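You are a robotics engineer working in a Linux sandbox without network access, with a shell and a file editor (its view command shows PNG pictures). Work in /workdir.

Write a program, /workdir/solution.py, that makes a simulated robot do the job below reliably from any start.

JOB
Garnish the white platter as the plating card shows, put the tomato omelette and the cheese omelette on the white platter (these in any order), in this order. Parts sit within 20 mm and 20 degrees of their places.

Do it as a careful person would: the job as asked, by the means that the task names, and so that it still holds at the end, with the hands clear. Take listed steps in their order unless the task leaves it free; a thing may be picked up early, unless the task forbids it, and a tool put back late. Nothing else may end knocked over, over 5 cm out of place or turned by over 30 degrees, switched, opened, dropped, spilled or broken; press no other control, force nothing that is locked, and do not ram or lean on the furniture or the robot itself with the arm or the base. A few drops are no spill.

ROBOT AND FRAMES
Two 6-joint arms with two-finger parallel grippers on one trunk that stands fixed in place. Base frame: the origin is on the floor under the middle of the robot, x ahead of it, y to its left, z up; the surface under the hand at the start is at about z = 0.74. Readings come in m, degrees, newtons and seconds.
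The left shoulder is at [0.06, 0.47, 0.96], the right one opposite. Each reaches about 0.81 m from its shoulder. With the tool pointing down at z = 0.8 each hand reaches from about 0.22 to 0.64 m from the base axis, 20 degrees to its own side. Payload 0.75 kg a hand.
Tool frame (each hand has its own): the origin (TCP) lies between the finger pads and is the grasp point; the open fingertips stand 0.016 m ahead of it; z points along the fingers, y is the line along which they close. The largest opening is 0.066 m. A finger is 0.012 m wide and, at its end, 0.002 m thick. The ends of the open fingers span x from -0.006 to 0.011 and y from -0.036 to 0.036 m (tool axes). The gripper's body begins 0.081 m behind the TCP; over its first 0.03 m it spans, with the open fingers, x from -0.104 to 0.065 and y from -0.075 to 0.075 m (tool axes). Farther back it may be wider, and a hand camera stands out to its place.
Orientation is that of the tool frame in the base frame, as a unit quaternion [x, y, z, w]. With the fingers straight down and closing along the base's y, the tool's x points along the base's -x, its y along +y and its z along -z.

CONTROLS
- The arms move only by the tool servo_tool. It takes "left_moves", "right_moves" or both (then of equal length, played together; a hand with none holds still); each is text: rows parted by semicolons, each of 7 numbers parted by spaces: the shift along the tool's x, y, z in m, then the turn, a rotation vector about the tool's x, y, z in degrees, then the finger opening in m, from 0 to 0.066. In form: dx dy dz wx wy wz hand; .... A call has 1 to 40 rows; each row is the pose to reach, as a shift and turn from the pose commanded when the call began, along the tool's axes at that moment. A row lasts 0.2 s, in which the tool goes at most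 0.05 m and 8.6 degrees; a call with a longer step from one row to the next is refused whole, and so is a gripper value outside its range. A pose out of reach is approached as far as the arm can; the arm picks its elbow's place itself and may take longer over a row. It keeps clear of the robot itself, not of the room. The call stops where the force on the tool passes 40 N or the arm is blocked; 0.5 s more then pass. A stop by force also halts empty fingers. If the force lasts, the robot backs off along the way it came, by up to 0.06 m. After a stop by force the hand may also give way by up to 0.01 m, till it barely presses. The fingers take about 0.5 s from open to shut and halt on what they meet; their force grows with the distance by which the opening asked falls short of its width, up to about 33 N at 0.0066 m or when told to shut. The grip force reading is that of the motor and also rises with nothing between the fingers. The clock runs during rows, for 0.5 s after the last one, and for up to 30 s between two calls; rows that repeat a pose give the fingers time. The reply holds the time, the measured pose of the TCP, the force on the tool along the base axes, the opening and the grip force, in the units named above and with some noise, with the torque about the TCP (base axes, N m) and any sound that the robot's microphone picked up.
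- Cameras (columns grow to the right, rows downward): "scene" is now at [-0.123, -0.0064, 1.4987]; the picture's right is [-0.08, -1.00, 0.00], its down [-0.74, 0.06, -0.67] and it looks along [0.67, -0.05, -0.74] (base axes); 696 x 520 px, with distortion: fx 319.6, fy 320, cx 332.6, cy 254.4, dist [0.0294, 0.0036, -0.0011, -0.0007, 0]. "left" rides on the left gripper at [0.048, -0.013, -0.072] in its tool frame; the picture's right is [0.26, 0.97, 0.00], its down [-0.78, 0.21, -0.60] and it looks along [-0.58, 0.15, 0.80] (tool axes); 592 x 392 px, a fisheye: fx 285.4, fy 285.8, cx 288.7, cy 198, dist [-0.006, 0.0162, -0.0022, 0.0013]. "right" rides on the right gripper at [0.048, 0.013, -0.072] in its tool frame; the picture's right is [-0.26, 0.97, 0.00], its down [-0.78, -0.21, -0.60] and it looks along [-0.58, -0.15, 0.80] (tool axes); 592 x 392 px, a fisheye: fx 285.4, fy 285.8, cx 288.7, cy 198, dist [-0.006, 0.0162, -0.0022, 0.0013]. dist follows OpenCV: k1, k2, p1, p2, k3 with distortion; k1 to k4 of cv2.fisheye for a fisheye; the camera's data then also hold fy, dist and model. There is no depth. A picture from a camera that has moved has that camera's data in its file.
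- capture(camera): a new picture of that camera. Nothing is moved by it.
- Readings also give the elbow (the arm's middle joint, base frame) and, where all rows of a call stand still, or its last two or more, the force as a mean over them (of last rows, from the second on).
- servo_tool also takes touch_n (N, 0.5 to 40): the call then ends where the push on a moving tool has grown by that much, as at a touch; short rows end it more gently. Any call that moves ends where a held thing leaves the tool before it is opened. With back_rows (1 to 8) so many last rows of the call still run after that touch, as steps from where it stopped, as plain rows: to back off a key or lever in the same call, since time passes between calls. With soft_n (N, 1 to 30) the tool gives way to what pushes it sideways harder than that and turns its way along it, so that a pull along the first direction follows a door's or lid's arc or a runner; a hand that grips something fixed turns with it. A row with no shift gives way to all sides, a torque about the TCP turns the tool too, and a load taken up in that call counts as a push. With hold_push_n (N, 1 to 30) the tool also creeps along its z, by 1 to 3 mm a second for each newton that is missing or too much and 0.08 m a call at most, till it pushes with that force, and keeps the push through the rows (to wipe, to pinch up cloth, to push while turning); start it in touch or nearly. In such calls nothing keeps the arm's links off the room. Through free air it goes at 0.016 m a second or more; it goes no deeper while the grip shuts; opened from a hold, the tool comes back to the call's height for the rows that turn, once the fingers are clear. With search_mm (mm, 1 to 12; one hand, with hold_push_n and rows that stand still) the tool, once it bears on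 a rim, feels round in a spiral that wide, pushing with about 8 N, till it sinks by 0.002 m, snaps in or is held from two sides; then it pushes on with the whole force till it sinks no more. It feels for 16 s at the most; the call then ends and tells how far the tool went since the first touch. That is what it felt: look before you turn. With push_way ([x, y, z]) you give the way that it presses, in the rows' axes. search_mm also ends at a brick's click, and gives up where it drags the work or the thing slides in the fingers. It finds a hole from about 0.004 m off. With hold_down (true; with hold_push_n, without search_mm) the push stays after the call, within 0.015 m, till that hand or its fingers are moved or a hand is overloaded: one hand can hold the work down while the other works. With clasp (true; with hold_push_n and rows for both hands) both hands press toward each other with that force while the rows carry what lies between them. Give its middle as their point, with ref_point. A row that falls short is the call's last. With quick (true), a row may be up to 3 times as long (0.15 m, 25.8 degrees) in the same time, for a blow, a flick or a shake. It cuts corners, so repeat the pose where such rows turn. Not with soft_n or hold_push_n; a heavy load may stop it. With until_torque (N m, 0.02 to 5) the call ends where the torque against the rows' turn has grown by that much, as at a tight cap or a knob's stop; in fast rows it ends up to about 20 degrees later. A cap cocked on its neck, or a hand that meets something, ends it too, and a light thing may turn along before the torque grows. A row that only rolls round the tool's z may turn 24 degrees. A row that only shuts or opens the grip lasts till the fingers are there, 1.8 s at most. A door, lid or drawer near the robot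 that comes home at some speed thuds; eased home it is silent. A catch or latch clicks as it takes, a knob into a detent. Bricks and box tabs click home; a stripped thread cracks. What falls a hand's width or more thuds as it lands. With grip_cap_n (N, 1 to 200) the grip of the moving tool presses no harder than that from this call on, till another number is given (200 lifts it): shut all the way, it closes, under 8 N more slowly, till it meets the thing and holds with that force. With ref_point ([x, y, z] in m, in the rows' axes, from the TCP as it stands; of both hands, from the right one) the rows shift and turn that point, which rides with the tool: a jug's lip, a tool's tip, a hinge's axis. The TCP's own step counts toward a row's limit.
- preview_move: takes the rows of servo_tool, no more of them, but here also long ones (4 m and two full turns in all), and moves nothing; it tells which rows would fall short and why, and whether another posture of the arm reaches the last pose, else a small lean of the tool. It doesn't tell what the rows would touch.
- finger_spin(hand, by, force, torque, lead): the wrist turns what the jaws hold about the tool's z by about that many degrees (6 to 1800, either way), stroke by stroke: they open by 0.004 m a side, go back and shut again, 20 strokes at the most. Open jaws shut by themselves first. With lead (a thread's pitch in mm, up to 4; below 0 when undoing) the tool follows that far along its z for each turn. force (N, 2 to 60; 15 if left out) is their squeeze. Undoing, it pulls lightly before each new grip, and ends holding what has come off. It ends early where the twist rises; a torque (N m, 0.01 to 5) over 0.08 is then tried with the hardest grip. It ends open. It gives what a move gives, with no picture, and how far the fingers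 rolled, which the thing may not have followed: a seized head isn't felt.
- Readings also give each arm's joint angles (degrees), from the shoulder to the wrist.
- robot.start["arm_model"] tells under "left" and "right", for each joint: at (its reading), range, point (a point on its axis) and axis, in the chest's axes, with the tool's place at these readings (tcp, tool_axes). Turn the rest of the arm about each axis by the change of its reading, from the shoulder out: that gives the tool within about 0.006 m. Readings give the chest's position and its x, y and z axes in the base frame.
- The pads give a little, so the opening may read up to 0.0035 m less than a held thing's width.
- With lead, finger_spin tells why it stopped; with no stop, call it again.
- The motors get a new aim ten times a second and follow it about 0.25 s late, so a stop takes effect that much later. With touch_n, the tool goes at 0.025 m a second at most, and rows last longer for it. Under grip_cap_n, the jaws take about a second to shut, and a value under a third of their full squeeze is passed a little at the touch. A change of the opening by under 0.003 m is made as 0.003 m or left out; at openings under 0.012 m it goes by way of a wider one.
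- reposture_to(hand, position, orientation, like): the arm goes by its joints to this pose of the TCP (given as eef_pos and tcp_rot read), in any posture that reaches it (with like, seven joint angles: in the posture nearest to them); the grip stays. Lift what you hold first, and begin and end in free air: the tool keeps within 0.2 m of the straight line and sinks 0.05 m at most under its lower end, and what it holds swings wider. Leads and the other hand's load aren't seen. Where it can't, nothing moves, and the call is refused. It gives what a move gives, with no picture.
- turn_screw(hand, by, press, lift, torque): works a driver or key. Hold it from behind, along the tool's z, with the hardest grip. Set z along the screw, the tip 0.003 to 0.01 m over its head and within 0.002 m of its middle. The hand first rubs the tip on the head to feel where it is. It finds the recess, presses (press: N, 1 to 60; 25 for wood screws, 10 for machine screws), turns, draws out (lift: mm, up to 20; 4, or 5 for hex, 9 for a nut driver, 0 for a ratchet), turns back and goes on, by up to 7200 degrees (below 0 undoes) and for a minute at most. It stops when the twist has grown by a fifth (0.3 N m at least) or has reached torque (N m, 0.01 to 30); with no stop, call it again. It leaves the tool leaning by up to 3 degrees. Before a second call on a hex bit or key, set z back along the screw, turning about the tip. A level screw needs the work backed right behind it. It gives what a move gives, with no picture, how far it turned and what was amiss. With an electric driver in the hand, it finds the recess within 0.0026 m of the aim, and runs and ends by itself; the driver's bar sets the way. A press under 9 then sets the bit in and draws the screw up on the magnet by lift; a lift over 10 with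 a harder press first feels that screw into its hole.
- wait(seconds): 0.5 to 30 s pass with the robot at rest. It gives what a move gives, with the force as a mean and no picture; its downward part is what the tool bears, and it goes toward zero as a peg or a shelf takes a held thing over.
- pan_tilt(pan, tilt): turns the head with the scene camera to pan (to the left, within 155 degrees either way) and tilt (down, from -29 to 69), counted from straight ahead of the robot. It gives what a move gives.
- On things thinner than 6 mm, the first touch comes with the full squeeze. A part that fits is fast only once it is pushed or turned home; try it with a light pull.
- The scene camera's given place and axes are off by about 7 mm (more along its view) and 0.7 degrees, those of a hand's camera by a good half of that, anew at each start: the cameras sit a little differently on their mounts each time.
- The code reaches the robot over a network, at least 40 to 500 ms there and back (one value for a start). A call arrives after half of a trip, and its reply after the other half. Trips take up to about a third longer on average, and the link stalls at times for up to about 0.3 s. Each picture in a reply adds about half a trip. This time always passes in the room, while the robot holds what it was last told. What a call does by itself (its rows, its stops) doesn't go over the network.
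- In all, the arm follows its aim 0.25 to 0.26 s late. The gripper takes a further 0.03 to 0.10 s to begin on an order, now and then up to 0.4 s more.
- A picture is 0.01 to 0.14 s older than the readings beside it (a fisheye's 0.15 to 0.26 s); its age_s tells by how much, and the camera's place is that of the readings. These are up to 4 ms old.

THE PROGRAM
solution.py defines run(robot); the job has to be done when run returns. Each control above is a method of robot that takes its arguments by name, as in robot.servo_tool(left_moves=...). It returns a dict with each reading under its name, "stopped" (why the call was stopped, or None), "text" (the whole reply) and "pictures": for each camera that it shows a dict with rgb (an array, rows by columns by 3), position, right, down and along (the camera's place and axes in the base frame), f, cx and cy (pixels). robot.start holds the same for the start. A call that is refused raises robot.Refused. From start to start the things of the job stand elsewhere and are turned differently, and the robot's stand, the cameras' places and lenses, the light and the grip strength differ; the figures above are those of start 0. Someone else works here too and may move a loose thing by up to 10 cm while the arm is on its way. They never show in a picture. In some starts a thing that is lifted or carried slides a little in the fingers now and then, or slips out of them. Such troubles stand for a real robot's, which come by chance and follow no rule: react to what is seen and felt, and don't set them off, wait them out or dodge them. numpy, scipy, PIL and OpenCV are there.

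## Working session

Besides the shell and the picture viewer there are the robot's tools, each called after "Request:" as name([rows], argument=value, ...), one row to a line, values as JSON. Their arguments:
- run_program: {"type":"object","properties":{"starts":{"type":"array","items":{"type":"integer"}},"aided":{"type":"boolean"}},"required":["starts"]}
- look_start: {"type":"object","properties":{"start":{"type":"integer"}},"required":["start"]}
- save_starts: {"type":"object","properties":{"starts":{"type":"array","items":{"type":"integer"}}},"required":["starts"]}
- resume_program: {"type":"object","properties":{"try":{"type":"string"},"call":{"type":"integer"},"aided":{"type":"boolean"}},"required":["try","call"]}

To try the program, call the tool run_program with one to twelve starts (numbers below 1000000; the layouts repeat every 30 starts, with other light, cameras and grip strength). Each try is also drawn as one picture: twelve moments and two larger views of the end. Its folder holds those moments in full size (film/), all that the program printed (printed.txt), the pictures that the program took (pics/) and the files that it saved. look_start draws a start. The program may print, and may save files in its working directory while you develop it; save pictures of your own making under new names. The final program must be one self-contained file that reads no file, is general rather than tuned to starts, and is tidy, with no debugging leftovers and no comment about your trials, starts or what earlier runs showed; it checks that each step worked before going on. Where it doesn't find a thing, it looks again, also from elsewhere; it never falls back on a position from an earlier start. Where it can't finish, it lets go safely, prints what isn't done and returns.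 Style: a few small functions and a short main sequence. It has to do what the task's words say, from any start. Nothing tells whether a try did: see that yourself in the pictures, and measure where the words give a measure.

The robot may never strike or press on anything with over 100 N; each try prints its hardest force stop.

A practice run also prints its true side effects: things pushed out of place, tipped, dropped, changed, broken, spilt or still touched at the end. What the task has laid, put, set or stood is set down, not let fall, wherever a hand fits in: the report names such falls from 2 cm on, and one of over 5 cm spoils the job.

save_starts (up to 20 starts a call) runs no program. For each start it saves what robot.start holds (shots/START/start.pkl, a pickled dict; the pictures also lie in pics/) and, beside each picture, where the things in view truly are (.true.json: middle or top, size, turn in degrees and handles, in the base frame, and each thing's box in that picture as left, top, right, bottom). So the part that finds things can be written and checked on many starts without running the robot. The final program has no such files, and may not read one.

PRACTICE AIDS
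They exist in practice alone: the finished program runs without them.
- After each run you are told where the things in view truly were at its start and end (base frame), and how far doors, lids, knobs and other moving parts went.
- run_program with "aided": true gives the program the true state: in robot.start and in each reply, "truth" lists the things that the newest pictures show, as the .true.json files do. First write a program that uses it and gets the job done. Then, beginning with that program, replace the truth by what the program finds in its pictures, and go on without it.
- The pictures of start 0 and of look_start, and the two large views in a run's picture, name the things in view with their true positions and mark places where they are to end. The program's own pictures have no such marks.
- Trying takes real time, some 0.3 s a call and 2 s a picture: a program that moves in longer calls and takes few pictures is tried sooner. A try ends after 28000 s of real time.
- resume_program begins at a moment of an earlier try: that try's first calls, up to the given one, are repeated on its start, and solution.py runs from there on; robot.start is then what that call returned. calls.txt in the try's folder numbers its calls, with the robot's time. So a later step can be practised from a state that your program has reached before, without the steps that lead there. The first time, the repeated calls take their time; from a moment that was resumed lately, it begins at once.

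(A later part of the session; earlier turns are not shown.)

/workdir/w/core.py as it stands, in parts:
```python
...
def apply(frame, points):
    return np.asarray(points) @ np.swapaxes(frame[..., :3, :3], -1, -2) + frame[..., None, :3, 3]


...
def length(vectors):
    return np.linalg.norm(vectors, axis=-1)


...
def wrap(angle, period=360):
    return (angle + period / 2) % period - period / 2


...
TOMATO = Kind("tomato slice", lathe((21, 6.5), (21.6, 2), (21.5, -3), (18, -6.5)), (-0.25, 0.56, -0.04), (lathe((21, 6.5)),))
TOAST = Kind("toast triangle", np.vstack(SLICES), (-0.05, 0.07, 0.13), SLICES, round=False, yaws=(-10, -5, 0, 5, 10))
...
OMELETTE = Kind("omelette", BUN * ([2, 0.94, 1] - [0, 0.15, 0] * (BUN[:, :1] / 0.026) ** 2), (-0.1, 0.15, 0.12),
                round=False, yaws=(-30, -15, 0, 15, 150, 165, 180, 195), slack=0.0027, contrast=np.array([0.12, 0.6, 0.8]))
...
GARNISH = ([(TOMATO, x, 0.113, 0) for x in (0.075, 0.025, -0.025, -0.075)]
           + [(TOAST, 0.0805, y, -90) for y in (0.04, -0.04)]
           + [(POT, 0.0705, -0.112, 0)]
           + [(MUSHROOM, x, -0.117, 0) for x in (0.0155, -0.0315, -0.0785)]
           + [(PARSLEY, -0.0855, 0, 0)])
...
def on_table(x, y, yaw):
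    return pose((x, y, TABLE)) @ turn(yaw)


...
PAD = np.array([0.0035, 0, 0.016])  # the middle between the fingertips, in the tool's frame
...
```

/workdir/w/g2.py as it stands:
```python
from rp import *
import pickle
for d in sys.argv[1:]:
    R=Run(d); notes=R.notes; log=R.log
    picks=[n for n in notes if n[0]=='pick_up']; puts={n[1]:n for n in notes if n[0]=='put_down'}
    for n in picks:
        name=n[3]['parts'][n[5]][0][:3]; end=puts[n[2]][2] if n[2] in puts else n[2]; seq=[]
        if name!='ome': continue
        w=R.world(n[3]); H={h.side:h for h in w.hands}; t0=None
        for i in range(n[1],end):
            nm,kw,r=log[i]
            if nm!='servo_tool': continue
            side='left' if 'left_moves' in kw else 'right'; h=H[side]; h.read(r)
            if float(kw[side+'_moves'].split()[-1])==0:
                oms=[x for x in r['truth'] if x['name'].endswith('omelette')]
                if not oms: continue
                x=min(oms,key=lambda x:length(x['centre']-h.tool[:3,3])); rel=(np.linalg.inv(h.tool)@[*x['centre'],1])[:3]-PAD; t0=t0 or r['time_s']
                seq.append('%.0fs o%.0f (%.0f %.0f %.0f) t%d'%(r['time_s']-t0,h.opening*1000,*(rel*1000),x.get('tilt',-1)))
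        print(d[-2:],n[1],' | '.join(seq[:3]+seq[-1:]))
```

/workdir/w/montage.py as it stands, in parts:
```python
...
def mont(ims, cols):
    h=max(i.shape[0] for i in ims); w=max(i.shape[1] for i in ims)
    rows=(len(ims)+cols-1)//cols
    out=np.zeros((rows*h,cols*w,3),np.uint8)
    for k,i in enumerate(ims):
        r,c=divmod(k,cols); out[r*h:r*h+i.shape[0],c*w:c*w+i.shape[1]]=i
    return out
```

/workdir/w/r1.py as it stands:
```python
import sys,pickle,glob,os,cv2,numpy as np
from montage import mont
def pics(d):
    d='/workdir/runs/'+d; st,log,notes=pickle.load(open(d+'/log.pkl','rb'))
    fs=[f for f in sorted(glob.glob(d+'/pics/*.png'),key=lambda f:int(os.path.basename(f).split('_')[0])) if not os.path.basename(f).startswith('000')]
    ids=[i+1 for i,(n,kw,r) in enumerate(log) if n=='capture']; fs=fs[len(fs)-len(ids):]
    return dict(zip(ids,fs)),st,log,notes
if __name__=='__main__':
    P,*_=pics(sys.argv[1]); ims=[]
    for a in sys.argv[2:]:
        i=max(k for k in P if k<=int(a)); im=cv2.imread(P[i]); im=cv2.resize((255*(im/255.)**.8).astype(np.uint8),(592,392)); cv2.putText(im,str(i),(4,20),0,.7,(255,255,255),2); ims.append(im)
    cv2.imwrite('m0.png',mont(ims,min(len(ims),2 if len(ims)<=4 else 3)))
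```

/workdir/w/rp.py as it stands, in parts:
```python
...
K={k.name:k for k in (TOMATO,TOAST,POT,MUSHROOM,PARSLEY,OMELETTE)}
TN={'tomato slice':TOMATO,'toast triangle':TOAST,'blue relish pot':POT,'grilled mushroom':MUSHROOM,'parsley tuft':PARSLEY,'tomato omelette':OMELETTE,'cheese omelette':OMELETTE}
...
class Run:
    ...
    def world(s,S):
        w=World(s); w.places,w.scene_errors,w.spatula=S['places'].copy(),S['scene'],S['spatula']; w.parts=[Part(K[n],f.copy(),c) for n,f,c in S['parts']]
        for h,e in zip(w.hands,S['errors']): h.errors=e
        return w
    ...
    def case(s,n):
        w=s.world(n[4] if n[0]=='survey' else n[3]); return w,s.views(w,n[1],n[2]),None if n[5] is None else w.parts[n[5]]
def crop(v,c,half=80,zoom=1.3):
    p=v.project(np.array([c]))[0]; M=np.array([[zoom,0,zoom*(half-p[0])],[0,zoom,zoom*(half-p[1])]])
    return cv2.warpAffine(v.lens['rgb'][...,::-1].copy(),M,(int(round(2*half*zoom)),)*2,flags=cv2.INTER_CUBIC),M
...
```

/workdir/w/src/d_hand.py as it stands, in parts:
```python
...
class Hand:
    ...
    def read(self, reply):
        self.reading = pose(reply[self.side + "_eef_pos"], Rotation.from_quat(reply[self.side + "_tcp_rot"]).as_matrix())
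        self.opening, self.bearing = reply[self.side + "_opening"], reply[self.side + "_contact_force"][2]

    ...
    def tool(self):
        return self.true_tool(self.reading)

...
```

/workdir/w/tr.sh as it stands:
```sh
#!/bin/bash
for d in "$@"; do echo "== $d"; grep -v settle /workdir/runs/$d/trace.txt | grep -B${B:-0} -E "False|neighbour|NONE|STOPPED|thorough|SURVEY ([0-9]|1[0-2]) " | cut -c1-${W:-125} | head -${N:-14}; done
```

Request:
run_program(starts=[84,89,67,70,71,72,73,74,76,79], aided=true)

```text
start 84: the program ran to its end; ended at 871 s after 517 calls; force stops 0; side effects: none; picture: runs/018_start84/film.png
truly, at the start (base frame, m): white platter middle [0.502, -0.06, 0.748], turned -86.0 degrees; tomato slice middle [0.527, -0.303, 0.758], turned 65.0 degrees; tomato slice middle [0.473, -0.445, 0.758], turned 129.0 degrees; tomato slice middle [0.401, -0.445, 0.758], turned 13.0 degrees; tomato slice middle [0.619, -0.297, 0.758], turned 38.0 degrees; grilled mushroom middle [0.426, -0.241, 0.753], turned -1.0 degrees; grilled mushroom middle [0.421, -0.531, 0.75], turned 160.0 degrees; grilled mushroom middle [0.409, -0.333, 0.762], turned 55.0 degrees; toast triangle middle [0.497, -0.53, 0.747], turned 111.0 degrees; toast triangle middle [0.623, -0.376, 0.759], turned 171.0 degrees; blue relish pot middle [0.658, -0.51, 0.753], turned 96.0 degrees; parsley tuft middle [0.741, -0.457, 0.751], turned -166.0 degrees; tomato omelette middle [0.555, 0.296, 0.787]; white platter top [0.502, -0.06, 0.746], turned -86.0 degrees; cheese omelette middle [0.555, 0.193, 0.788]; omelette iron lid middle [0.659, 0.245, 0.876], turned to 104.0 degrees (shut 0.0, open 104.0)
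truly, at the end (base frame, m): white platter middle [0.502, -0.06, 0.748], turned -86.0 degrees; tomato slice middle [0.522, 0.057, 0.752], turned 55.0 degrees; tomato slice middle [0.471, 0.053, 0.752], turned 125.0 degrees; tomato slice middle [0.421, 0.051, 0.752], turned 21.0 degrees; tomato slice middle [0.571, 0.059, 0.752], turned 25.0 degrees; grilled mushroom middle [0.524, -0.175, 0.756], turned 29.0 degrees; grilled mushroom middle [0.432, -0.179, 0.756], turned 153.0 degrees; grilled mushroom middle [0.481, -0.175, 0.756], turned 58.0 degrees; toast triangle middle [0.584, -0.094, 0.753], turned 93.0 degrees; toast triangle middle [0.579, -0.014, 0.753], turned 85.0 degrees; blue relish pot middle [0.582, -0.166, 0.759], turned 86.0 degrees; parsley tuft middle [0.421, -0.06, 0.757], turned -148.0 degrees; tomato omelette middle [0.5, -0.017, 0.757]; white platter top [0.502, -0.06, 0.746], turned -86.0 degrees; cheese omelette middle [0.497, -0.093, 0.757]; stoneware mixing bowl middle [0.52, 0.65, 0.945], turned 90.0 degrees
truly, parts that move: omelette iron lid turns from 0 (shut) to 104 (open) degrees: 104 at the start, 104 to 104 on the way, 104 at the end
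The platter is ready.
calls 517 {'survey': 3, 'pick_up': 15, 'put_down': 15} 713s

start 89: the program ran to its end; ended at 980 s after 589 calls; force stops 0; side effects: none; picture: runs/018_start89/film.png
truly, at the start (base frame, m): white platter middle [0.457, -0.055, 0.748], turned -94.0 degrees; tomato slice middle [0.331, -0.414, 0.753], turned 4.0 degrees; tomato slice middle [0.422, -0.373, 0.758], turned 133.0 degrees; tomato slice middle [0.386, -0.484, 0.756], turned -68.0 degrees; tomato slice middle [0.614, -0.543, 0.746], turned 104.0 degrees; grilled mushroom middle [0.64, -0.146, 0.762], turned -91.0 degrees; grilled mushroom middle [0.537, -0.238, 0.752], turned 171.0 degrees; grilled mushroom middle [0.531, -0.497, 0.75], turned -163.0 degrees; toast triangle middle [0.549, -0.328, 0.759], turned -169.0 degrees; toast triangle middle [0.701, -0.416, 0.747], turned 86.0 degrees; blue relish pot middle [0.578, -0.43, 0.765], turned 176.0 degrees; parsley tuft middle [0.648, -0.299, 0.763], turned -70.0 degrees; tomato omelette middle [0.505, 0.296, 0.787]; white platter top [0.457, -0.055, 0.746], turned -94.0 degrees; cheese omelette middle [0.505, 0.193, 0.788]; green garnish board middle [0.505, -0.375, 0.746], turned -90.0 degrees
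truly, at the end (base frame, m): white platter middle [0.457, -0.055, 0.748], turned -94.0 degrees; tomato slice middle [0.488, 0.054, 0.752], turned -107.0 degrees; tomato slice middle [0.539, 0.054, 0.752], turned 96.0 degrees; tomato slice middle [0.438, 0.058, 0.752], turned -105.0 degrees; tomato slice middle [0.387, 0.061, 0.752], turned 115.0 degrees; grilled mushroom middle [0.415, -0.171, 0.756], turned -151.0 degrees; grilled mushroom middle [0.464, -0.175, 0.756], turned 98.0 degrees; grilled mushroom middle [0.37, -0.166, 0.756], turned 133.0 degrees; toast triangle middle [0.537, -0.022, 0.753], turned 85.0 degrees; toast triangle middle [0.533, -0.102, 0.753], turned 87.0 degrees; blue relish pot middle [0.519, -0.173, 0.759], turned -177.0 degrees; parsley tuft middle [0.371, -0.052, 0.757], turned -76.0 degrees; tomato omelette middle [0.455, -0.01, 0.757]; white platter top [0.457, -0.055, 0.746], turned -94.0 degrees; cheese omelette middle [0.443, -0.087, 0.758]; stoneware mixing bowl middle [0.47, 0.65, 0.945], turned 90.0 degrees
truly, parts that move: omelette iron lid turns from 0 (shut) to 104 (open) degrees: 104 at the start, 104 to 104 on the way, 104 at the end
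The platter is ready.
calls 589 {'survey': 4, 'pick_up': 15, 'put_down': 14} 757s

start 67: the program ran to its end; ended at 1080 s after 560 calls; force stops 0; side effects: none; picture: runs/018_start67/film.png
truly, at the start (base frame, m): white platter middle [0.397, -0.068, 0.748], turned -90.0 degrees; tomato slice middle [0.498, -0.485, 0.755], turned -44.0 degrees; tomato slice middle [0.557, -0.302, 0.758], turned -160.0 degrees; tomato slice middle [0.375, -0.375, 0.758], turned 66.0 degrees; tomato slice middle [0.403, -0.301, 0.758], turned -72.0 degrees; grilled mushroom middle [0.559, -0.169, 0.75], turned 91.0 degrees; grilled mushroom middle [0.528, -0.413, 0.762], turned -172.0 degrees; grilled mushroom middle [0.389, -0.531, 0.75], turned -31.0 degrees; toast triangle middle [0.475, -0.326, 0.759], turned -84.0 degrees; toast triangle middle [0.623, -0.502, 0.751], turned 165.0 degrees; blue relish pot middle [0.645, -0.421, 0.753], turned 161.0 degrees; parsley tuft middle [0.677, -0.353, 0.751], turned 21.0 degrees; tomato omelette middle [0.455, 0.296, 0.787]; white platter top [0.397, -0.068, 0.746], turned -90.0 degrees; cheese omelette middle [0.455, 0.193, 0.788]; green garnish board middle [0.454, -0.37, 0.746], turned -92.0 degrees
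truly, at the end (base frame, m): white platter middle [0.396, -0.068, 0.748], turned -90.0 degrees; tomato slice middle [0.323, 0.047, 0.752], turned -47.0 degrees; tomato slice middle [0.369, 0.046, 0.752], turned 178.0 degrees; tomato slice middle [0.425, 0.049, 0.752], turned 31.0 degrees; tomato slice middle [0.469, 0.045, 0.752], turned -13.0 degrees; grilled mushroom middle [0.411, -0.185, 0.756], turned 86.0 degrees; grilled mushroom middle [0.365, -0.185, 0.756], turned -159.0 degrees; grilled mushroom middle [0.319, -0.184, 0.756], turned -29.0 degrees; toast triangle middle [0.474, -0.028, 0.753], turned 90.0 degrees; toast triangle middle [0.475, -0.109, 0.753], turned 91.0 degrees; blue relish pot middle [0.466, -0.18, 0.759], turned 162.0 degrees; parsley tuft middle [0.311, -0.067, 0.757], turned 8.0 degrees; tomato omelette middle [0.393, -0.025, 0.757]; white platter top [0.396, -0.068, 0.746], turned -90.0 degrees; cheese omelette middle [0.384, -0.1, 0.757]; stoneware mixing bowl middle [0.42, 0.65, 0.945], turned 90.0 degrees
truly, parts that move: omelette iron lid turns from 0 (shut) to 104 (open) degrees: 104 at the start, 104 to 104 on the way, 104 at the end
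The platter is ready.
calls 560 {'survey': 4, 'pick_up': 13, 'put_down': 13} 763s

start 70: the program ran to its end; ended at 926 s after 552 calls; force stops 0; side effects: none; picture: runs/018_start70/film.png
truly, at the start (base frame, m): white platter middle [0.409, -0.048, 0.748], turned -95.0 degrees; tomato slice middle [0.425, -0.537, 0.746], turned -8.0 degrees; tomato slice middle [0.302, -0.361, 0.758], turned 51.0 degrees; tomato slice middle [0.332, -0.577, 0.746], turned 43.0 degrees; tomato slice middle [0.388, -0.309, 0.758], turned 92.0 degrees; grilled mushroom middle [0.398, -0.431, 0.762], turned -112.0 degrees; grilled mushroom middle [0.329, -0.447, 0.762], turned 21.0 degrees; grilled mushroom middle [0.304, -0.278, 0.762], turned -80.0 degrees; toast triangle middle [0.648, -0.465, 0.747], turned 120.0 degrees; toast triangle middle [0.59, -0.304, 0.759], turned -5.0 degrees; blue relish pot middle [0.541, -0.493, 0.761], turned -7.0 degrees; parsley tuft middle [0.492, -0.384, 0.763], turned 39.0 degrees; tomato omelette middle [0.455, 0.296, 0.787]; white platter top [0.409, -0.048, 0.746], turned -95.0 degrees; cheese omelette middle [0.455, 0.193, 0.788]; green garnish board middle [0.455, -0.375, 0.746], turned -90.0 degrees
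truly, at the end (base frame, m): white platter middle [0.409, -0.049, 0.748], turned -95.0 degrees; tomato slice middle [0.392, 0.066, 0.752], turned -19.0 degrees; tomato slice middle [0.444, 0.064, 0.752], turned 117.0 degrees; tomato slice middle [0.344, 0.07, 0.752], turned 145.0 degrees; tomato slice middle [0.494, 0.058, 0.752], turned 167.0 degrees; grilled mushroom middle [0.368, -0.159, 0.756], turned -104.0 degrees; grilled mushroom middle [0.319, -0.157, 0.756], turned 40.0 degrees; grilled mushroom middle [0.413, -0.165, 0.756], turned -79.0 degrees; toast triangle middle [0.484, -0.097, 0.753], turned 84.0 degrees; toast triangle middle [0.492, -0.016, 0.753], turned 84.0 degrees; blue relish pot middle [0.468, -0.167, 0.759], turned -58.0 degrees; parsley tuft middle [0.324, -0.042, 0.757], turned 17.0 degrees; tomato omelette middle [0.412, -0.006, 0.757]; white platter top [0.409, -0.049, 0.746], turned -95.0 degrees; cheese omelette middle [0.397, -0.083, 0.757]; stoneware mixing bowl middle [0.42, 0.65, 0.945], turned 90.0 degrees
truly, parts that move: omelette iron lid turns from 0 (shut) to 104 (open) degrees: 104 at the start, 104 to 104 on the way, 104 at the end
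The platter is ready.
calls 552 {'survey': 4, 'pick_up': 13, 'put_down': 13} 743s

start 71: the program ran to its end; ended at 894 s after 528 calls; force stops 0; side effects: none; picture: runs/018_start71/film.png
truly, at the start (base frame, m): white platter middle [0.415, -0.029, 0.748], turned -87.0 degrees; tomato slice middle [0.315, -0.253, 0.758], turned 9.0 degrees; tomato slice middle [0.436, -0.431, 0.758], turned -161.0 degrees; tomato slice middle [0.503, -0.536, 0.746], turned -153.0 degrees; tomato slice middle [0.407, -0.542, 0.746], turned -39.0 degrees; grilled mushroom middle [0.295, -0.393, 0.762], turned -13.0 degrees; grilled mushroom middle [0.677, -0.348, 0.75], turned -55.0 degrees; grilled mushroom middle [0.615, -0.453, 0.75], turned -166.0 degrees; toast triangle middle [0.466, -0.312, 0.759], turned -85.0 degrees; toast triangle middle [0.552, -0.302, 0.759], turned 79.0 degrees; blue relish pot middle [0.513, -0.398, 0.765], turned -9.0 degrees; parsley tuft middle [0.369, -0.443, 0.763], turned -113.0 degrees; tomato omelette middle [0.455, 0.296, 0.787]; white platter top [0.415, -0.029, 0.746], turned -87.0 degrees; cheese omelette middle [0.455, 0.193, 0.788]; green garnish board middle [0.444, -0.356, 0.746], turned -93.0 degrees
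truly, at the end (base frame, m): white platter middle [0.414, -0.028, 0.748], turned -87.0 degrees; tomato slice middle [0.484, 0.089, 0.752], turned 73.0 degrees; tomato slice middle [0.434, 0.086, 0.752], turned 173.0 degrees; tomato slice middle [0.336, 0.076, 0.752], turned -133.0 degrees; tomato slice middle [0.386, 0.085, 0.752], turned -45.0 degrees; grilled mushroom middle [0.436, -0.145, 0.756], turned 0.0 degrees; grilled mushroom middle [0.388, -0.149, 0.756], turned 72.0 degrees; grilled mushroom middle [0.343, -0.151, 0.756], turned -176.0 degrees; toast triangle middle [0.493, -0.067, 0.753], turned 92.0 degrees; toast triangle middle [0.492, 0.013, 0.753], turned 92.0 degrees; blue relish pot middle [0.491, -0.139, 0.759], turned -11.0 degrees; parsley tuft middle [0.329, -0.038, 0.757], turned -126.0 degrees; tomato omelette middle [0.407, 0.018, 0.757]; white platter top [0.414, -0.028, 0.746], turned -87.0 degrees; cheese omelette middle [0.408, -0.065, 0.758]; stoneware mixing bowl middle [0.42, 0.65, 0.945], turned 90.0 degrees
truly, parts that move: omelette iron lid turns from 0 (shut) to 104 (open) degrees: 104 at the start, 104 to 104 on the way, 104 at the end
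The platter is ready.
calls 528 {'survey': 3, 'pick_up': 13, 'put_down': 13} 713s

start 72: the program ran to its end; ended at 904 s after 487 calls; force stops 0; side effects: none; picture: runs/018_start72/film.png
truly, at the start (base frame, m): white platter middle [0.411, -0.078, 0.748], turned -91.0 degrees; tomato slice middle [0.414, -0.528, 0.746], turned 75.0 degrees; tomato slice middle [0.389, -0.323, 0.758], turned 49.0 degrees; tomato slice middle [0.347, -0.525, 0.746], turned -3.0 degrees; tomato slice middle [0.392, -0.453, 0.758], turned -47.0 degrees; grilled mushroom middle [0.577, -0.144, 0.756], turned -156.0 degrees; grilled mushroom middle [0.583, -0.373, 0.762], turned 99.0 degrees; grilled mushroom middle [0.572, -0.492, 0.755], turned 54.0 degrees; toast triangle middle [0.475, -0.33, 0.759], turned -82.0 degrees; toast triangle middle [0.497, -0.541, 0.747], turned 142.0 degrees; blue relish pot middle [0.549, -0.302, 0.765], turned -128.0 degrees; parsley tuft middle [0.602, -0.209, 0.751], turned 133.0 degrees; tomato omelette middle [0.455, 0.296, 0.787]; white platter top [0.411, -0.078, 0.746], turned -91.0 degrees; cheese omelette middle [0.455, 0.193, 0.788]; green garnish board middle [0.455, -0.375, 0.746], turned -90.0 degrees
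truly, at the end (base frame, m): white platter middle [0.41, -0.078, 0.748], turned -91.0 degrees; tomato slice middle [0.34, 0.038, 0.752], turned 78.0 degrees; tomato slice middle [0.49, 0.036, 0.752], turned 111.0 degrees; tomato slice middle [0.389, 0.036, 0.752], turned -18.0 degrees; tomato slice middle [0.44, 0.036, 0.752], turned -73.0 degrees; grilled mushroom middle [0.425, -0.194, 0.756], turned -115.0 degrees; grilled mushroom middle [0.378, -0.193, 0.756], turned 101.0 degrees; grilled mushroom middle [0.331, -0.191, 0.756], turned 18.0 degrees; toast triangle middle [0.493, -0.039, 0.753], turned 88.0 degrees; toast triangle middle [0.489, -0.121, 0.753], turned 89.0 degrees; blue relish pot middle [0.48, -0.19, 0.759], turned -123.0 degrees; parsley tuft middle [0.327, -0.075, 0.757], turned 73.0 degrees; tomato omelette middle [0.407, -0.031, 0.757]; white platter top [0.41, -0.078, 0.746], turned -91.0 degrees; cheese omelette middle [0.402, -0.112, 0.757]; stoneware mixing bowl middle [0.42, 0.65, 0.945], turned 90.0 degrees
truly, parts that move: omelette iron lid turns from 0 (shut) to 104 (open) degrees: 104 at the start, 104 to 104 on the way, 104 at the end
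The platter is ready.
calls 487 {'survey': 3, 'pick_up': 13, 'put_down': 13} 693s

start 73: the program ran to its end; ended at 905 s after 505 calls; force stops 0; side effects: none; picture: runs/018_start73/film.png
truly, at the start (base frame, m): white platter middle [0.417, -0.057, 0.748], turned -88.0 degrees; tomato slice middle [0.345, -0.287, 0.758], turned -120.0 degrees; tomato slice middle [0.472, -0.551, 0.746], turned -65.0 degrees; tomato slice middle [0.336, -0.484, 0.756], turned 31.0 degrees; tomato slice middle [0.285, -0.365, 0.754], turned -84.0 degrees; grilled mushroom middle [0.569, -0.515, 0.75], turned -73.0 degrees; grilled mushroom middle [0.671, -0.418, 0.75], turned 154.0 degrees; grilled mushroom middle [0.582, -0.383, 0.762], turned 131.0 degrees; toast triangle middle [0.428, -0.337, 0.759], turned 157.0 degrees; toast triangle middle [0.586, -0.298, 0.759], turned -2.0 degrees; blue relish pot middle [0.487, -0.455, 0.765], turned -11.0 degrees; parsley tuft middle [0.413, -0.261, 0.757], turned -116.0 degrees; tomato omelette middle [0.455, 0.296, 0.787]; white platter top [0.417, -0.057, 0.746], turned -88.0 degrees; cheese omelette middle [0.455, 0.193, 0.788]; green garnish board middle [0.455, -0.375, 0.746], turned -90.0 degrees
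truly, at the end (base frame, m): white platter middle [0.417, -0.056, 0.748], turned -88.0 degrees; tomato slice middle [0.489, 0.06, 0.752], turned -43.0 degrees; tomato slice middle [0.339, 0.056, 0.752], turned -50.0 degrees; tomato slice middle [0.389, 0.056, 0.752], turned 158.0 degrees; tomato slice middle [0.437, 0.057, 0.752], turned -180.0 degrees; grilled mushroom middle [0.342, -0.175, 0.756], turned -122.0 degrees; grilled mushroom middle [0.388, -0.176, 0.756], turned 151.0 degrees; grilled mushroom middle [0.436, -0.173, 0.756], turned 119.0 degrees; toast triangle middle [0.498, -0.094, 0.753], turned 91.0 degrees; toast triangle middle [0.496, -0.013, 0.753], turned 91.0 degrees; blue relish pot middle [0.492, -0.167, 0.759], turned -16.0 degrees; parsley tuft middle [0.333, -0.067, 0.757], turned -126.0 degrees; tomato omelette middle [0.411, -0.012, 0.757]; white platter top [0.417, -0.056, 0.746], turned -88.0 degrees; cheese omelette middle [0.409, -0.091, 0.757]; stoneware mixing bowl middle [0.42, 0.65, 0.945], turned 90.0 degrees
truly, parts that move: omelette iron lid turns from 0 (shut) to 104 (open) degrees: 104 at the start, 104 to 104 on the way, 104 at the end
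The platter is ready.
calls 505 {'survey': 3, 'pick_up': 13, 'put_down': 13} 716s

start 74: the program ran to its end; ended at 902 s after 499 calls; force stops 0; side effects: none; picture: runs/018_start74/film.png
truly, at the start (base frame, m): white platter middle [0.419, -0.062, 0.748], turned -91.0 degrees; tomato slice middle [0.742, -0.365, 0.746], turned -51.0 degrees; tomato slice middle [0.317, -0.542, 0.746], turned 128.0 degrees; tomato slice middle [0.272, -0.299, 0.746], turned 0.0 degrees; tomato slice middle [0.302, -0.367, 0.758], turned 163.0 degrees; grilled mushroom middle [0.41, -0.33, 0.762], turned -27.0 degrees; grilled mushroom middle [0.532, -0.523, 0.75], turned -71.0 degrees; grilled mushroom middle [0.455, -0.523, 0.75], turned -97.0 degrees; toast triangle middle [0.382, -0.411, 0.759], turned -93.0 degrees; toast triangle middle [0.585, -0.279, 0.759], turned -91.0 degrees; blue relish pot middle [0.487, -0.439, 0.765], turned -159.0 degrees; parsley tuft middle [0.389, -0.514, 0.751], turned -139.0 degrees; tomato omelette middle [0.455, 0.297, 0.787]; white platter top [0.419, -0.062, 0.746], turned -91.0 degrees; cheese omelette middle [0.455, 0.193, 0.788]; omelette iron lid middle [0.559, 0.245, 0.876], turned to 104.0 degrees (shut 0.0, open 104.0)
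truly, at the end (base frame, m): white platter middle [0.418, -0.062, 0.748], turned -91.0 degrees; tomato slice middle [0.393, 0.048, 0.752], turned -57.0 degrees; tomato slice middle [0.345, 0.051, 0.752], turned 106.0 degrees; tomato slice middle [0.497, 0.051, 0.752], turned -110.0 degrees; tomato slice middle [0.447, 0.051, 0.752], turned 108.0 degrees; grilled mushroom middle [0.433, -0.18, 0.756], turned -15.0 degrees; grilled mushroom middle [0.338, -0.178, 0.756], turned -80.0 degrees; grilled mushroom middle [0.386, -0.18, 0.756], turned -114.0 degrees; toast triangle middle [0.497, -0.107, 0.753], turned 90.0 degrees; toast triangle middle [0.498, -0.026, 0.753], turned 89.0 degrees; blue relish pot middle [0.489, -0.175, 0.759], turned -149.0 degrees; parsley tuft middle [0.334, -0.063, 0.757], turned 158.0 degrees; tomato omelette middle [0.415, -0.017, 0.757]; white platter top [0.418, -0.062, 0.746], turned -91.0 degrees; cheese omelette middle [0.406, -0.093, 0.758]; stoneware mixing bowl middle [0.42, 0.65, 0.945], turned 90.0 degrees
truly, parts that move: omelette iron lid turns from 0 (shut) to 104 (open) degrees: 104 at the start, 104 to 104 on the way, 104 at the end
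The platter is ready.
calls 499 {'survey': 3, 'pick_up': 13, 'put_down': 13} 702s

start 76: the program ran to its end; ended at 983 s after 539 calls; force stops 0; side effects: none; picture: runs/018_start76/film.png
truly, at the start (base frame, m): white platter middle [0.395, -0.072, 0.748], turned -89.0 degrees; tomato slice middle [0.285, -0.297, 0.754], turned 180.0 degrees; tomato slice middle [0.33, -0.525, 0.746], turned 93.0 degrees; tomato slice middle [0.581, -0.541, 0.746], turned 93.0 degrees; tomato slice middle [0.492, -0.552, 0.746], turned -53.0 degrees; grilled mushroom middle [0.425, -0.296, 0.762], turned 70.0 degrees; grilled mushroom middle [0.501, -0.375, 0.762], turned 31.0 degrees; grilled mushroom middle [0.302, -0.421, 0.762], turned 23.0 degrees; toast triangle middle [0.489, -0.295, 0.759], turned -99.0 degrees; toast triangle middle [0.591, -0.283, 0.759], turned 85.0 degrees; blue relish pot middle [0.626, -0.386, 0.761], turned 60.0 degrees; parsley tuft middle [0.63, -0.158, 0.751], turned 92.0 degrees; tomato omelette middle [0.455, 0.296, 0.787]; white platter top [0.395, -0.072, 0.746], turned -89.0 degrees; cheese omelette middle [0.455, 0.193, 0.788]; green garnish board middle [0.455, -0.375, 0.746], turned -90.0 degrees
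truly, at the end (base frame, m): white platter middle [0.395, -0.072, 0.748], turned -89.0 degrees; tomato slice middle [0.478, 0.036, 0.752], turned 70.0 degrees; tomato slice middle [0.418, 0.042, 0.752], turned 97.0 degrees; tomato slice middle [0.316, 0.039, 0.752], turned 93.0 degrees; tomato slice middle [0.368, 0.041, 0.752], turned -50.0 degrees; grilled mushroom middle [0.415, -0.186, 0.756], turned 69.0 degrees; grilled mushroom middle [0.366, -0.189, 0.756], turned 32.0 degrees; grilled mushroom middle [0.323, -0.185, 0.756], turned 30.0 degrees; toast triangle middle [0.473, -0.03, 0.753], turned 91.0 degrees; toast triangle middle [0.474, -0.109, 0.753], turned 90.0 degrees; blue relish pot middle [0.466, -0.181, 0.759], turned 46.0 degrees; parsley tuft middle [0.31, -0.072, 0.757], turned 106.0 degrees; tomato omelette middle [0.391, -0.028, 0.757]; white platter top [0.395, -0.072, 0.746], turned -89.0 degrees; cheese omelette middle [0.383, -0.104, 0.757]; stoneware mixing bowl middle [0.42, 0.65, 0.945], turned 90.0 degrees
truly, parts that move: omelette iron lid turns from 0 (shut) to 104 (open) degrees: 104 at the start, 104 to 104 on the way, 104 at the end
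The platter is ready.
calls 539 {'survey': 4, 'pick_up': 13, 'put_down': 13} 767s

start 79: the program ran to its end; ended at 1057 s after 504 calls; force stops 0; side effects: none; picture: runs/018_start79/film.png
truly, at the start (base frame, m): white platter middle [0.47, -0.07, 0.748], turned -90.0 degrees; tomato slice middle [0.34, -0.458, 0.756], turned 46.0 degrees; tomato slice middle [0.443, -0.319, 0.758], turned 102.0 degrees; tomato slice middle [0.533, -0.563, 0.746], turned -4.0 degrees; tomato slice middle [0.774, -0.5, 0.746], turned 148.0 degrees; grilled mushroom middle [0.375, -0.303, 0.762], turned 40.0 degrees; grilled mushroom middle [0.453, -0.445, 0.762], turned -40.0 degrees; grilled mushroom middle [0.649, -0.228, 0.75], turned -100.0 degrees; toast triangle middle [0.343, -0.374, 0.758], turned -5.0 degrees; toast triangle middle [0.546, -0.338, 0.759], turned -19.0 degrees; blue relish pot middle [0.445, -0.521, 0.753], turned -84.0 degrees; parsley tuft middle [0.732, -0.397, 0.751], turned 79.0 degrees; tomato omelette middle [0.505, 0.296, 0.787]; white platter top [0.47, -0.07, 0.746], turned -90.0 degrees; cheese omelette middle [0.505, 0.193, 0.788]; omelette iron lid middle [0.609, 0.245, 0.876], turned to 104.0 degrees (shut 0.0, open 104.0)
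truly, at the end (base frame, m): white platter middle [0.47, -0.07, 0.748], turned -90.0 degrees; tomato slice middle [0.497, 0.043, 0.752], turned -72.0 degrees; tomato slice middle [0.544, 0.043, 0.752], turned -172.0 degrees; tomato slice middle [0.443, 0.042, 0.752], turned 73.0 degrees; tomato slice middle [0.395, 0.043, 0.752], turned -177.0 degrees; grilled mushroom middle [0.488, -0.186, 0.756], turned 23.0 degrees; grilled mushroom middle [0.394, -0.186, 0.756], turned -40.0 degrees; grilled mushroom middle [0.439, -0.188, 0.756], turned -174.0 degrees; toast triangle middle [0.549, -0.108, 0.753], turned 89.0 degrees; toast triangle middle [0.549, -0.029, 0.753], turned 84.0 degrees; blue relish pot middle [0.541, -0.181, 0.759], turned -71.0 degrees; parsley tuft middle [0.385, -0.069, 0.757], turned 49.0 degrees; tomato omelette middle [0.467, -0.025, 0.757]; white platter top [0.47, -0.07, 0.746], turned -90.0 degrees; cheese omelette middle [0.459, -0.103, 0.757]; stoneware mixing bowl middle [0.47, 0.65, 0.945], turned 90.0 degrees
truly, parts that move: omelette iron lid turns from 0 (shut) to 104 (open) degrees: 104 at the start, 104 to 104 on the way, 104 at the end
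The platter is ready.
calls 504 {'survey': 3, 'pick_up': 13, 'put_down': 13} 763s
```

```bash
cd /workdir/w; cat > chk.py <<'E'
from rp import *
for d in sys.argv[1:]:
    R=Run(d); T=[r for n,k,r in R.log if n=='capture' and k['camera']=='scene'][-1]['truth']
    pl=[x for x in T if x['name']=='white platter' and 'centre' in x][0]; F=on_table(*pl['centre'][:2],pl['yaw']+90); worst=0; odd=[]
    for kind,x,y,yaw in GARNISH:
        g=apply(F,[[x,y,0]])[0]; c=[t for t in T if TN.get(t['name']) is kind]
        t=min(c,key=lambda t:length(t['centre'][:2]-g[:2])); e=length(t['centre'][:2]-g[:2]); worst=max(worst,e)
        if t['tilt']>3: odd.append('%s tilt %d'%(kind.name,t['tilt']))
        if kind is TOAST and abs(wrap(t['yaw']-pl['yaw'],180))>8: odd.append('toast yaw %d'%wrap(t['yaw']-pl['yaw'],180))
    print(d,'worst %.0f mm'%(worst*1000),odd)
E
python chk.py $(ls ../runs | grep ^018); python g2.py $(ls ../runs | grep ^018) | sed 's/ t-1//g; s/([-0-9]* [-0-9]* /(/g'; N=8 ./tr.sh $(ls ../runs | grep ^018)
```

```text
018_start67 worst 6 mm []
018_start70 worst 4 mm []
018_start71 worst 6 mm []
018_start72 worst 4 mm []
018_start73 worst 8 mm []
018_start74 worst 4 mm []
018_start76 worst 12 mm ['parsley tuft tilt 180']
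018_start79 worst 3 mm []
018_start84 worst 7 mm ['toast yaw -9']
018_start89 worst 4 mm ['mushroom tilt 180']
67 445 0s o26 (-9) | 2s o22 (-4) | 6s o22 (-2) | 19s o18 (-7)
67 484 0s o24 (-9) | 3s o24 (-3) | 8s o24 (2) | 20s o24 (-2)
70 439 0s o26 (-8) | 2s o23 (-4) | 6s o23 (-1) | 14s o23 (-7)
70 481 0s o24 (-8) | 2s o24 (-4) | 6s o19 (1) | 14s o19 (-3)
71 420 0s o26 (-8) | 2s o23 (-3) | 5s o18 (1) | 16s o18 (-1)
71 460 0s o25 (-10) | 2s o22 (-5) | 6s o19 (-1) | 10s o19 (-5)
72 378 0s o25 (-8) | 3s o22 (-3) | 7s o22 (1) | 16s o22 (-5)
72 417 0s o26 (-9) | 2s o23 (-4) | 7s o17 (6) | 18s o14 (-3)
73 399 0s o26 (-9) | 2s o22 (-5) | 6s o21 (-0) | 13s o22 (-2)
73 436 0s o27 (-10) | 2s o24 (-5) | 6s o20 (1) | 11s o20 (-3)
74 389 0s o25 (-11) | 2s o25 (-7) | 6s o20 (-5) | 17s o20 (-8)
74 430 0s o27 (-6) | 2s o22 (-2) | 6s o22 (-0) | 10s o22 (-4)
76 439 0s o25 (-9) | 2s o22 (-4) | 6s o22 (-0) | 17s o22 (-5)
76 478 0s o26 (-8) | 2s o23 (-3) | 7s o20 (2) | 10s o20 (-3)
79 395 0s o25 (-8) | 3s o21 (-2) | 7s o18 (2) | 20s o18 (-4)
79 433 0s o25 (-9) | 2s o21 (-4) | 7s o21 (1) | 20s o21 (-2)
84 413 0s o26 (-10) | 2s o24 (-6) | 6s o23 (-2) | 12s o21 (-7)
84 453 0s o25 (-8) | 2s o24 (-3) | 6s o21 (1) | 10s o22 (-3)
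89 467 0s o32 (-10) | 2s o32 (-4) | 6s o31 (-2) | 16s o31 (-6)
89 513 0s o26 (-7) | 2s o22 (-2) | 6s o19 (1) | 15s o19 (-4)
== 018_start67
  73 inspect tomato slice False 1.00 [ 561 -299  758] t0 y0
== 018_start70
 245 inspect mushroom False 0.87 [ 310 -278  762] t0 y0
== 018_start71
== 018_start72
== 018_start73
== 018_start74
  97   plan thorough r c8.4 pick [ 732 -375  759] [36 32  0] o63 | place [29 32  0] o53 goal [395  47 752] t0 y29
== 018_start76
  53   STOPPED stopped in row 18 (right hand): the held thing left the tool; the commanded pose is now the measured one
  57   put False
  61 inspect tomato slice False 0.86 [ 280 -301  756] t25 y9
== 018_start79
== 018_start84
== 018_start89
 102   pick False open 61.7 width 43.2
--
 507     neighbour relish pot 0.49 [ 517 -177  759] t0 y-4
```

```bash
cd /workdir/w; for s in 84 89; do grep -v settle ../runs/018_start$s/trace.txt | grep -A2 -E "inspect mushroom" | grep -E "mushroom|plan" | cut -c1-140 | head -12; done; awk '$1>=39 && $1<=130' ../runs/018_start76/trace.txt | grep -v settle | cut -c1-140;  python - <<'E'
from rp import *
ims=[]
for d,name,cnt in (('018_start84','mush',3),('018_start89','mush',3),('018_start76','pars',1),('018_start74','pars',1),('018_start73','pars',1)):
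    R=Run(d); ins=[x for x in R.notes if x[0]=='inspect' and x[3]['parts'][x[5]][0].startswith(name)]
    for x in ins[:cnt]:
        w,vs,p=R.case(x); q=R.world(x[4]).parts[x[5]]
        for v in vs:
            im=crop(v,q.centre,55,1.9)[0]; im=(255*(im/255.)**.75).astype(np.uint8); cv2.putText(im,'%s %d'%(d[-2:],v.call),(2,14),0,.5,(255,0,0),1); ims.append(im)
cv2.imwrite('m0.png',mont(ims,6))
E
```

```text
 241 inspect mushroom True 0.97 [ 424 -246  755] t132 y8
 241   plan r c15.1 pick [ 424 -241  760] [ 90 -36   2] o53 | place [93 52  0] o43 goal [489 -22 756] t0 y93
 261 inspect mushroom True 0.92 [490 -34 756] t0 y94
 261   plan r c1.6 pick [490 -34 766] [19 16  0] o53 | place [48  8  0] o43 goal [ 524 -178  756] t0 y48
 286 inspect mushroom True 0.89 [ 523 -179  756] t0 y50
 290 inspect mushroom True 0.95 [ 406 -337  764] t0 y0
 290   plan r c0.9 pick [ 409 -335  773] [31  0  0] o53 | place [33  0  0] o43 goal [ 477 -180  756] t0 y33
 314 inspect mushroom True 0.91 [ 480 -179  757] t0 y36
 318 inspect mushroom True 0.82 [ 419 -533  750] t0 y-4
 318   plan r c0.9 pick [ 422 -531  759] [25  0  0] o53 | place [18  0  0] o43 goal [ 430 -183  756] t0 y18
 339 inspect mushroom True 0.89 [ 431 -183  757] t0 y11
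 343   plan r c2.2 pick [ 734 -460  761] [ 0 32  0] o51 | place [18 32  0] o41 goal [416 -67 757] t0 y18
 309 inspect mushroom True 0.85 [ 536 -245  754] t24 y9
 309   plan r c1.8 pick [ 536 -246  764] [102  24  -5] o53 | place [25  0  0] o43 goal [ 463 -177  756] t0 y25
 335 inspect mushroom True 0.82 [ 463 -179  760] t0 y26
 339 inspect mushroom True 0.88 [ 640 -152  760] t10 y10
 339   plan r c4.4 pick [ 639 -157  769] [69 37  3] o53 | place [10 32  0] o43 goal [ 416 -174  756] t0 y10
 365 inspect mushroom True 0.87 [ 414 -174  755] t0 y11
 369 inspect mushroom True 0.84 [ 525 -502  752] t22 y1
 369   plan r c2.1 pick [ 525 -502  761] [89 21  0] o53 | place [25  0  0] o43 goal [ 369 -170  756] t0 y25
 395 inspect mushroom True 0.85 [ 369 -169  755] t0 y27
 399   plan r c0.6 pick [ 644 -305  773] [18 16  0] o51 | place [10 16  0] o41 goal [372 -53 757] t0 y10
  39 SURVEY 13 [ 0.392  -0.076   0.4699] rel0.59 par0.89 tom1.02 tom1.00 tom0.94 tom0.88 ome0.74 ome0.71 toa0.94 toa0.98 mus0.96 mus0.94 mus
  43 inspect tomato slice True 0.86 [ 280 -301  756] t25 y9
  43   plan r c2.6 pick [ 278 -301  770] [144  11  -5] o63 | place [45 32  0] o53 goal [466  38 752] t0 y45
  48     hover 0.83 [0.7 0.5 0. ]
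  53   pick True open 38.4 width 43.2
  53   STOPPED stopped in row 18 (right hand): the held thing left the tool; the commanded pose is now the measured one
  57   put False
  61 inspect tomato slice False 0.86 [ 280 -301  756] t25 y9
  99 SURVEY 13 [ 0.391  -0.0768  0.409 ] rel0.75 par0.89 tom0.97 tom0.90 tom0.83 tom0.88 ome0.67 ome0.78 toa0.88 toa0.88 mus0.94 mus0.87 mus
 104 inspect tomato slice True 0.81 [475  31 754] t0 y6
 109 inspect tomato slice True 0.81 [ 320 -528  746] t0 y-1
 109   plan r c0.6 pick [ 320 -528  761] [43 16  0] o63 | place [45 16  0] o53 goal [415  36 752] t0 y45
 112     hover 1.01 [ 0.8  1.1 -0.8]
 118   pick True open 35.6 width 43.2
 129   put True
```

View /workdir/w/m0.png

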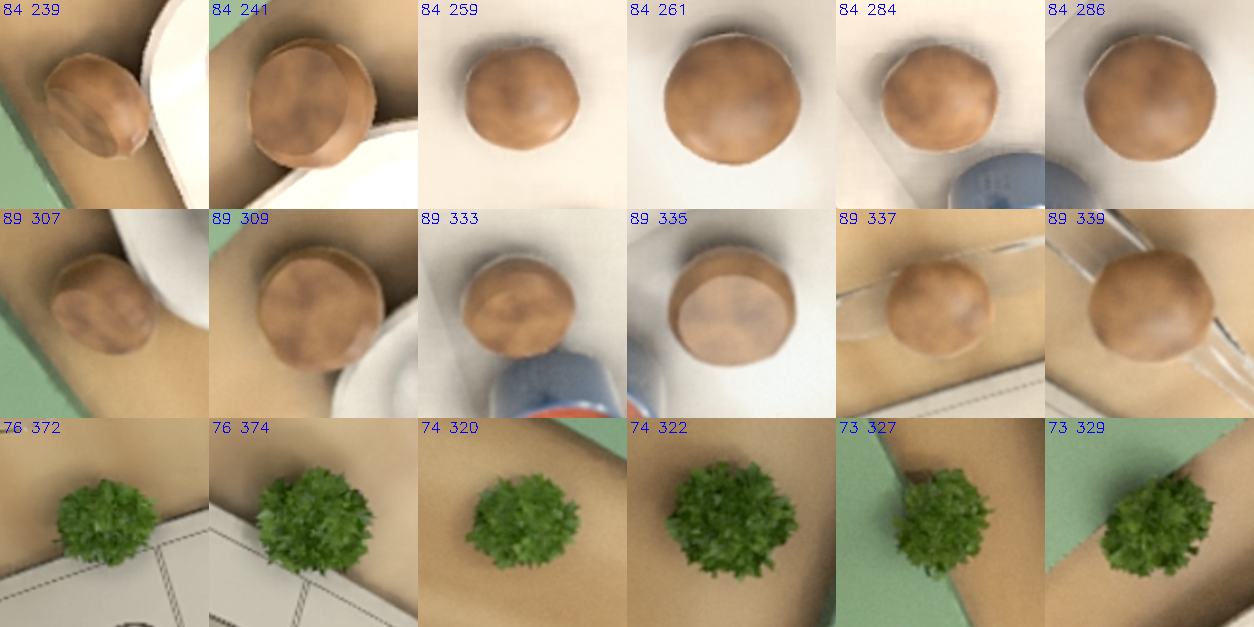

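```bash
cd /workdir/w; cat > g3.py <<'E'
from rp import *
import collections
S=collections.defaultdict(list)
for d in sys.argv[1:]:
    R=Run(d); notes=R.notes; log=R.log
    picks=[n for n in notes if n[0]=='pick_up']; puts={n[1]:n for n in notes if n[0]=='put_down'}
    for n in picks:
        kind=K[n[3]['parts'][n[5]][0]]; end=puts[n[2]][2] if n[2] in puts else n[2]; seq=[]
        if kind is OMELETTE: continue
        w=R.world(n[3]); H={h.side:h for h in w.hands}; lost=False
        for i in range(n[1],end):
            nm,kw,r=log[i]
            if nm!='servo_tool': continue
            side='left' if 'left_moves' in kw else 'right'; h=H[side]; h.read(r); lost|=bool(r['stopped'])
            if float(kw[side+'_moves'].split()[-1])==0:
                c=[x for x in r['truth'] if TN.get(x['name']) is kind]
                if not c: continue
                x=min(c,key=lambda x:length(x['centre']-h.tool[:3,3])); rel=((np.linalg.inv(h.tool)@[*x['centre'],1])[:3]-PAD)*1000
                seq.append(np.r_[rel,h.opening*1000,x['tilt'],r[side+'_gripper_force']])
        if len(seq)<3: continue
        if not lost: S[kind.name].append(np.r_[seq[1][:4]-seq[0][:4],seq[2][:4]-seq[1][:4],seq[0][2],seq[0][3]])
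        if lost or kind is TOMATO and seq[0][4]>5 or length(seq[2][:3]-seq[0][:3])>9: print(d[-2:],n[1],kind.name[:4],'LOST'*lost,' | '.join(' '.join('%.0f'%v for v in s) for s in seq[:3]))
for k,v in S.items(): print(k,len(v),'mean',np.mean(v,0).round(1),'\n      sd',np.std(v,0).round(1))
E
python g3.py $(ls ../runs | grep -E "^01[48]")
```

```text
61 67 toma  -4 7 -3 36 34 6 | -4 7 -2 36 33 3 | 1 -1 -7 36 21 4
61 168 toas  -9 -5 -1 38 0 4 | -9 -6 -1 38 2 5 | 5 4 -8 38 9 5
61 190 toas  -1 9 -2 38 0 4 | -2 10 -2 38 1 3 | 6 4 -6 38 7 4
64 43 toma  11 1 -7 38 0 2 | 10 1 -7 38 1 2 | 7 -6 -3 38 0 2
64 75 toma  9 2 -6 37 0 1 | 8 3 -6 36 0 5 | 4 -6 -3 36 1 5
64 103 toma  14 -5 -7 38 0 1 | 15 -5 -7 38 1 2 | 6 -5 -3 38 0 2
64 133 toma  13 -2 -5 38 0 7 | 12 -1 -5 37 1 4 | 4 -5 -2 37 0 4
64 167 toas  13 3 -8 14 90 2 | 13 3 -8 14 89 2 | 9 -4 1 14 137 2
64 193 toas  4 -7 -4 38 180 4 | 5 -6 -5 38 178 4 | 10 2 -6 38 173 3
64 355 pars  10 -11 -11 33 180 5 | 10 -10 -11 33 179 4 | 3 -4 -8 33 179 4
66 43 toma  2 2 -1 39 23 1 | 1 3 -0 39 23 2 | -0 -10 1 39 1 2
66 73 toma  1 3 -2 36 28 0 | 0 4 -3 37 27 4 | -1 -10 -1 37 14 4
66 100 toma  6 -4 -5 38 0 0 | 5 -5 -6 38 1 3 | -3 -8 -2 38 0 3
66 123 toma LOST 12 -4 -4 39 0 2 | 11 -4 -5 39 1 2 | 25 -72 50 13 0 0
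68 140 toma LOST -2 -2 2 40 20 1 | 9 -2 26 17 19 0 | -39 -20 38 0 0 7
68 156 toma  -2 1 -7 39 19 1 | -3 1 -6 38 18 2 | -3 0 -7 38 34 2
69 43 toma  -3 3 -3 38 33 6 | -5 3 -3 37 34 3 | 1 4 -4 37 4 4
67 171 toma  1 -1 -5 37 26 3 | 1 -0 -5 37 26 3 | -2 1 -2 37 9 3
70 131 toma  4 -8 -3 37 0 13 | 3 -8 -3 35 0 5 | 5 1 -3 35 2 6
70 159 toas  5 -4 -7 38 0 5 | 5 -4 -6 38 1 4 | 1 4 -6 38 8 4
71 68 toma  7 3 -7 36 0 9 | 7 3 -5 36 1 5 | 2 -3 -1 36 0 4
71 101 toma  8 -0 -8 36 0 9 | 6 0 -7 35 1 5 | -2 -3 -2 35 0 6
71 196 toas  -4 -5 -3 38 0 4 | -3 -5 -3 38 2 3 | 6 2 -5 38 8 4
71 287 mush  -5 -3 -12 32 2 5 | -4 -2 -12 32 3 5 | 5 -2 -2 32 3 4
73 73 toma  3 6 -3 39 23 3 | 3 6 -3 39 23 2 | 3 -7 -3 39 10 3
73 102 toma  -5 -5 -1 37 31 1 | -5 -5 -2 37 31 3 | 1 -6 -1 37 3 3
73 131 toma  9 -4 -5 38 0 3 | 9 -4 -5 38 1 2 | 2 -6 1 38 1 3
73 189 toas  -0 -6 -4 37 0 5 | -1 -7 -4 37 1 5 | -9 0 -5 37 8 5
73 297 mush  12 2 -8 32 0 3 | 12 2 -8 32 1 2 | 3 -5 -8 32 1 3
76 43 toma LOST 3 -6 -1 38 24 3 | 3 -5 -1 38 23 2 | 7 -7 24 22 0 0
76 200 toas  -5 -6 -6 37 0 5 | -5 -6 -6 37 2 5 | 5 3 -1 37 9 5
79 72 toma  1 3 -4 35 29 2 | 1 3 -4 36 28 4 | 1 -3 -4 36 17 4
89 68 toma  6 -3 -0 39 20 2 | 5 -3 -1 39 19 2 | 0 2 -2 39 6 2
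89 144 toma  -5 -5 -1 39 0 3 | -5 -6 -2 39 2 2 | 1 4 -6 39 7 2
89 171 toma  -7 2 0 37 0 2 | -7 1 -1 36 1 4 | 1 4 -4 36 2 5
89 201 toas  -5 4 -3 38 0 3 | -5 4 -4 38 2 3 | 3 -2 -1 38 8 3
tomato slice 63 mean [-0.3  0.1 -0.  -0.5 -0.8  0.   0.5  0.  -3.  37.8] 
      sd [0.7 0.5 0.6 1.  4.  4.8 2.3 0.1 2.3 1.2]
toast triangle 35 mean [-0.1 -0.1  0.1 -0.1  2.   1.8  0.2 -0.  -4.5 37.3] 
      sd [0.6 0.5 0.4 0.5 4.5 5.  2.5 0.1 2.5 4.2]
relish pot 16 mean [-0.3 -0.1 -0.1 -0.1 -0.7 -0.1  0.5  0.  -0.8 48.9] 
      sd [0.8 0.5 0.7 0.1 2.7 2.1 1.1 0.  2.6 0.4]
mushroom 49 mean [ 0.1  0.1  0.3 -0.1 -0.8  0.1  0.1  0.  -7.2 31.5] 
      sd [0.6 0.4 0.4 0.5 3.  2.8 2.  0.1 1.8 0.7]
parsley tuft 16 mean [-0.1  0.  -0.  -0.1 -1.6  0.3  0.6 -0.1 -7.2 33. ] 
      sd [0.4 0.4 0.3 0.1 2.9 2.6 1.4 0.2 2.1 0.5]
```

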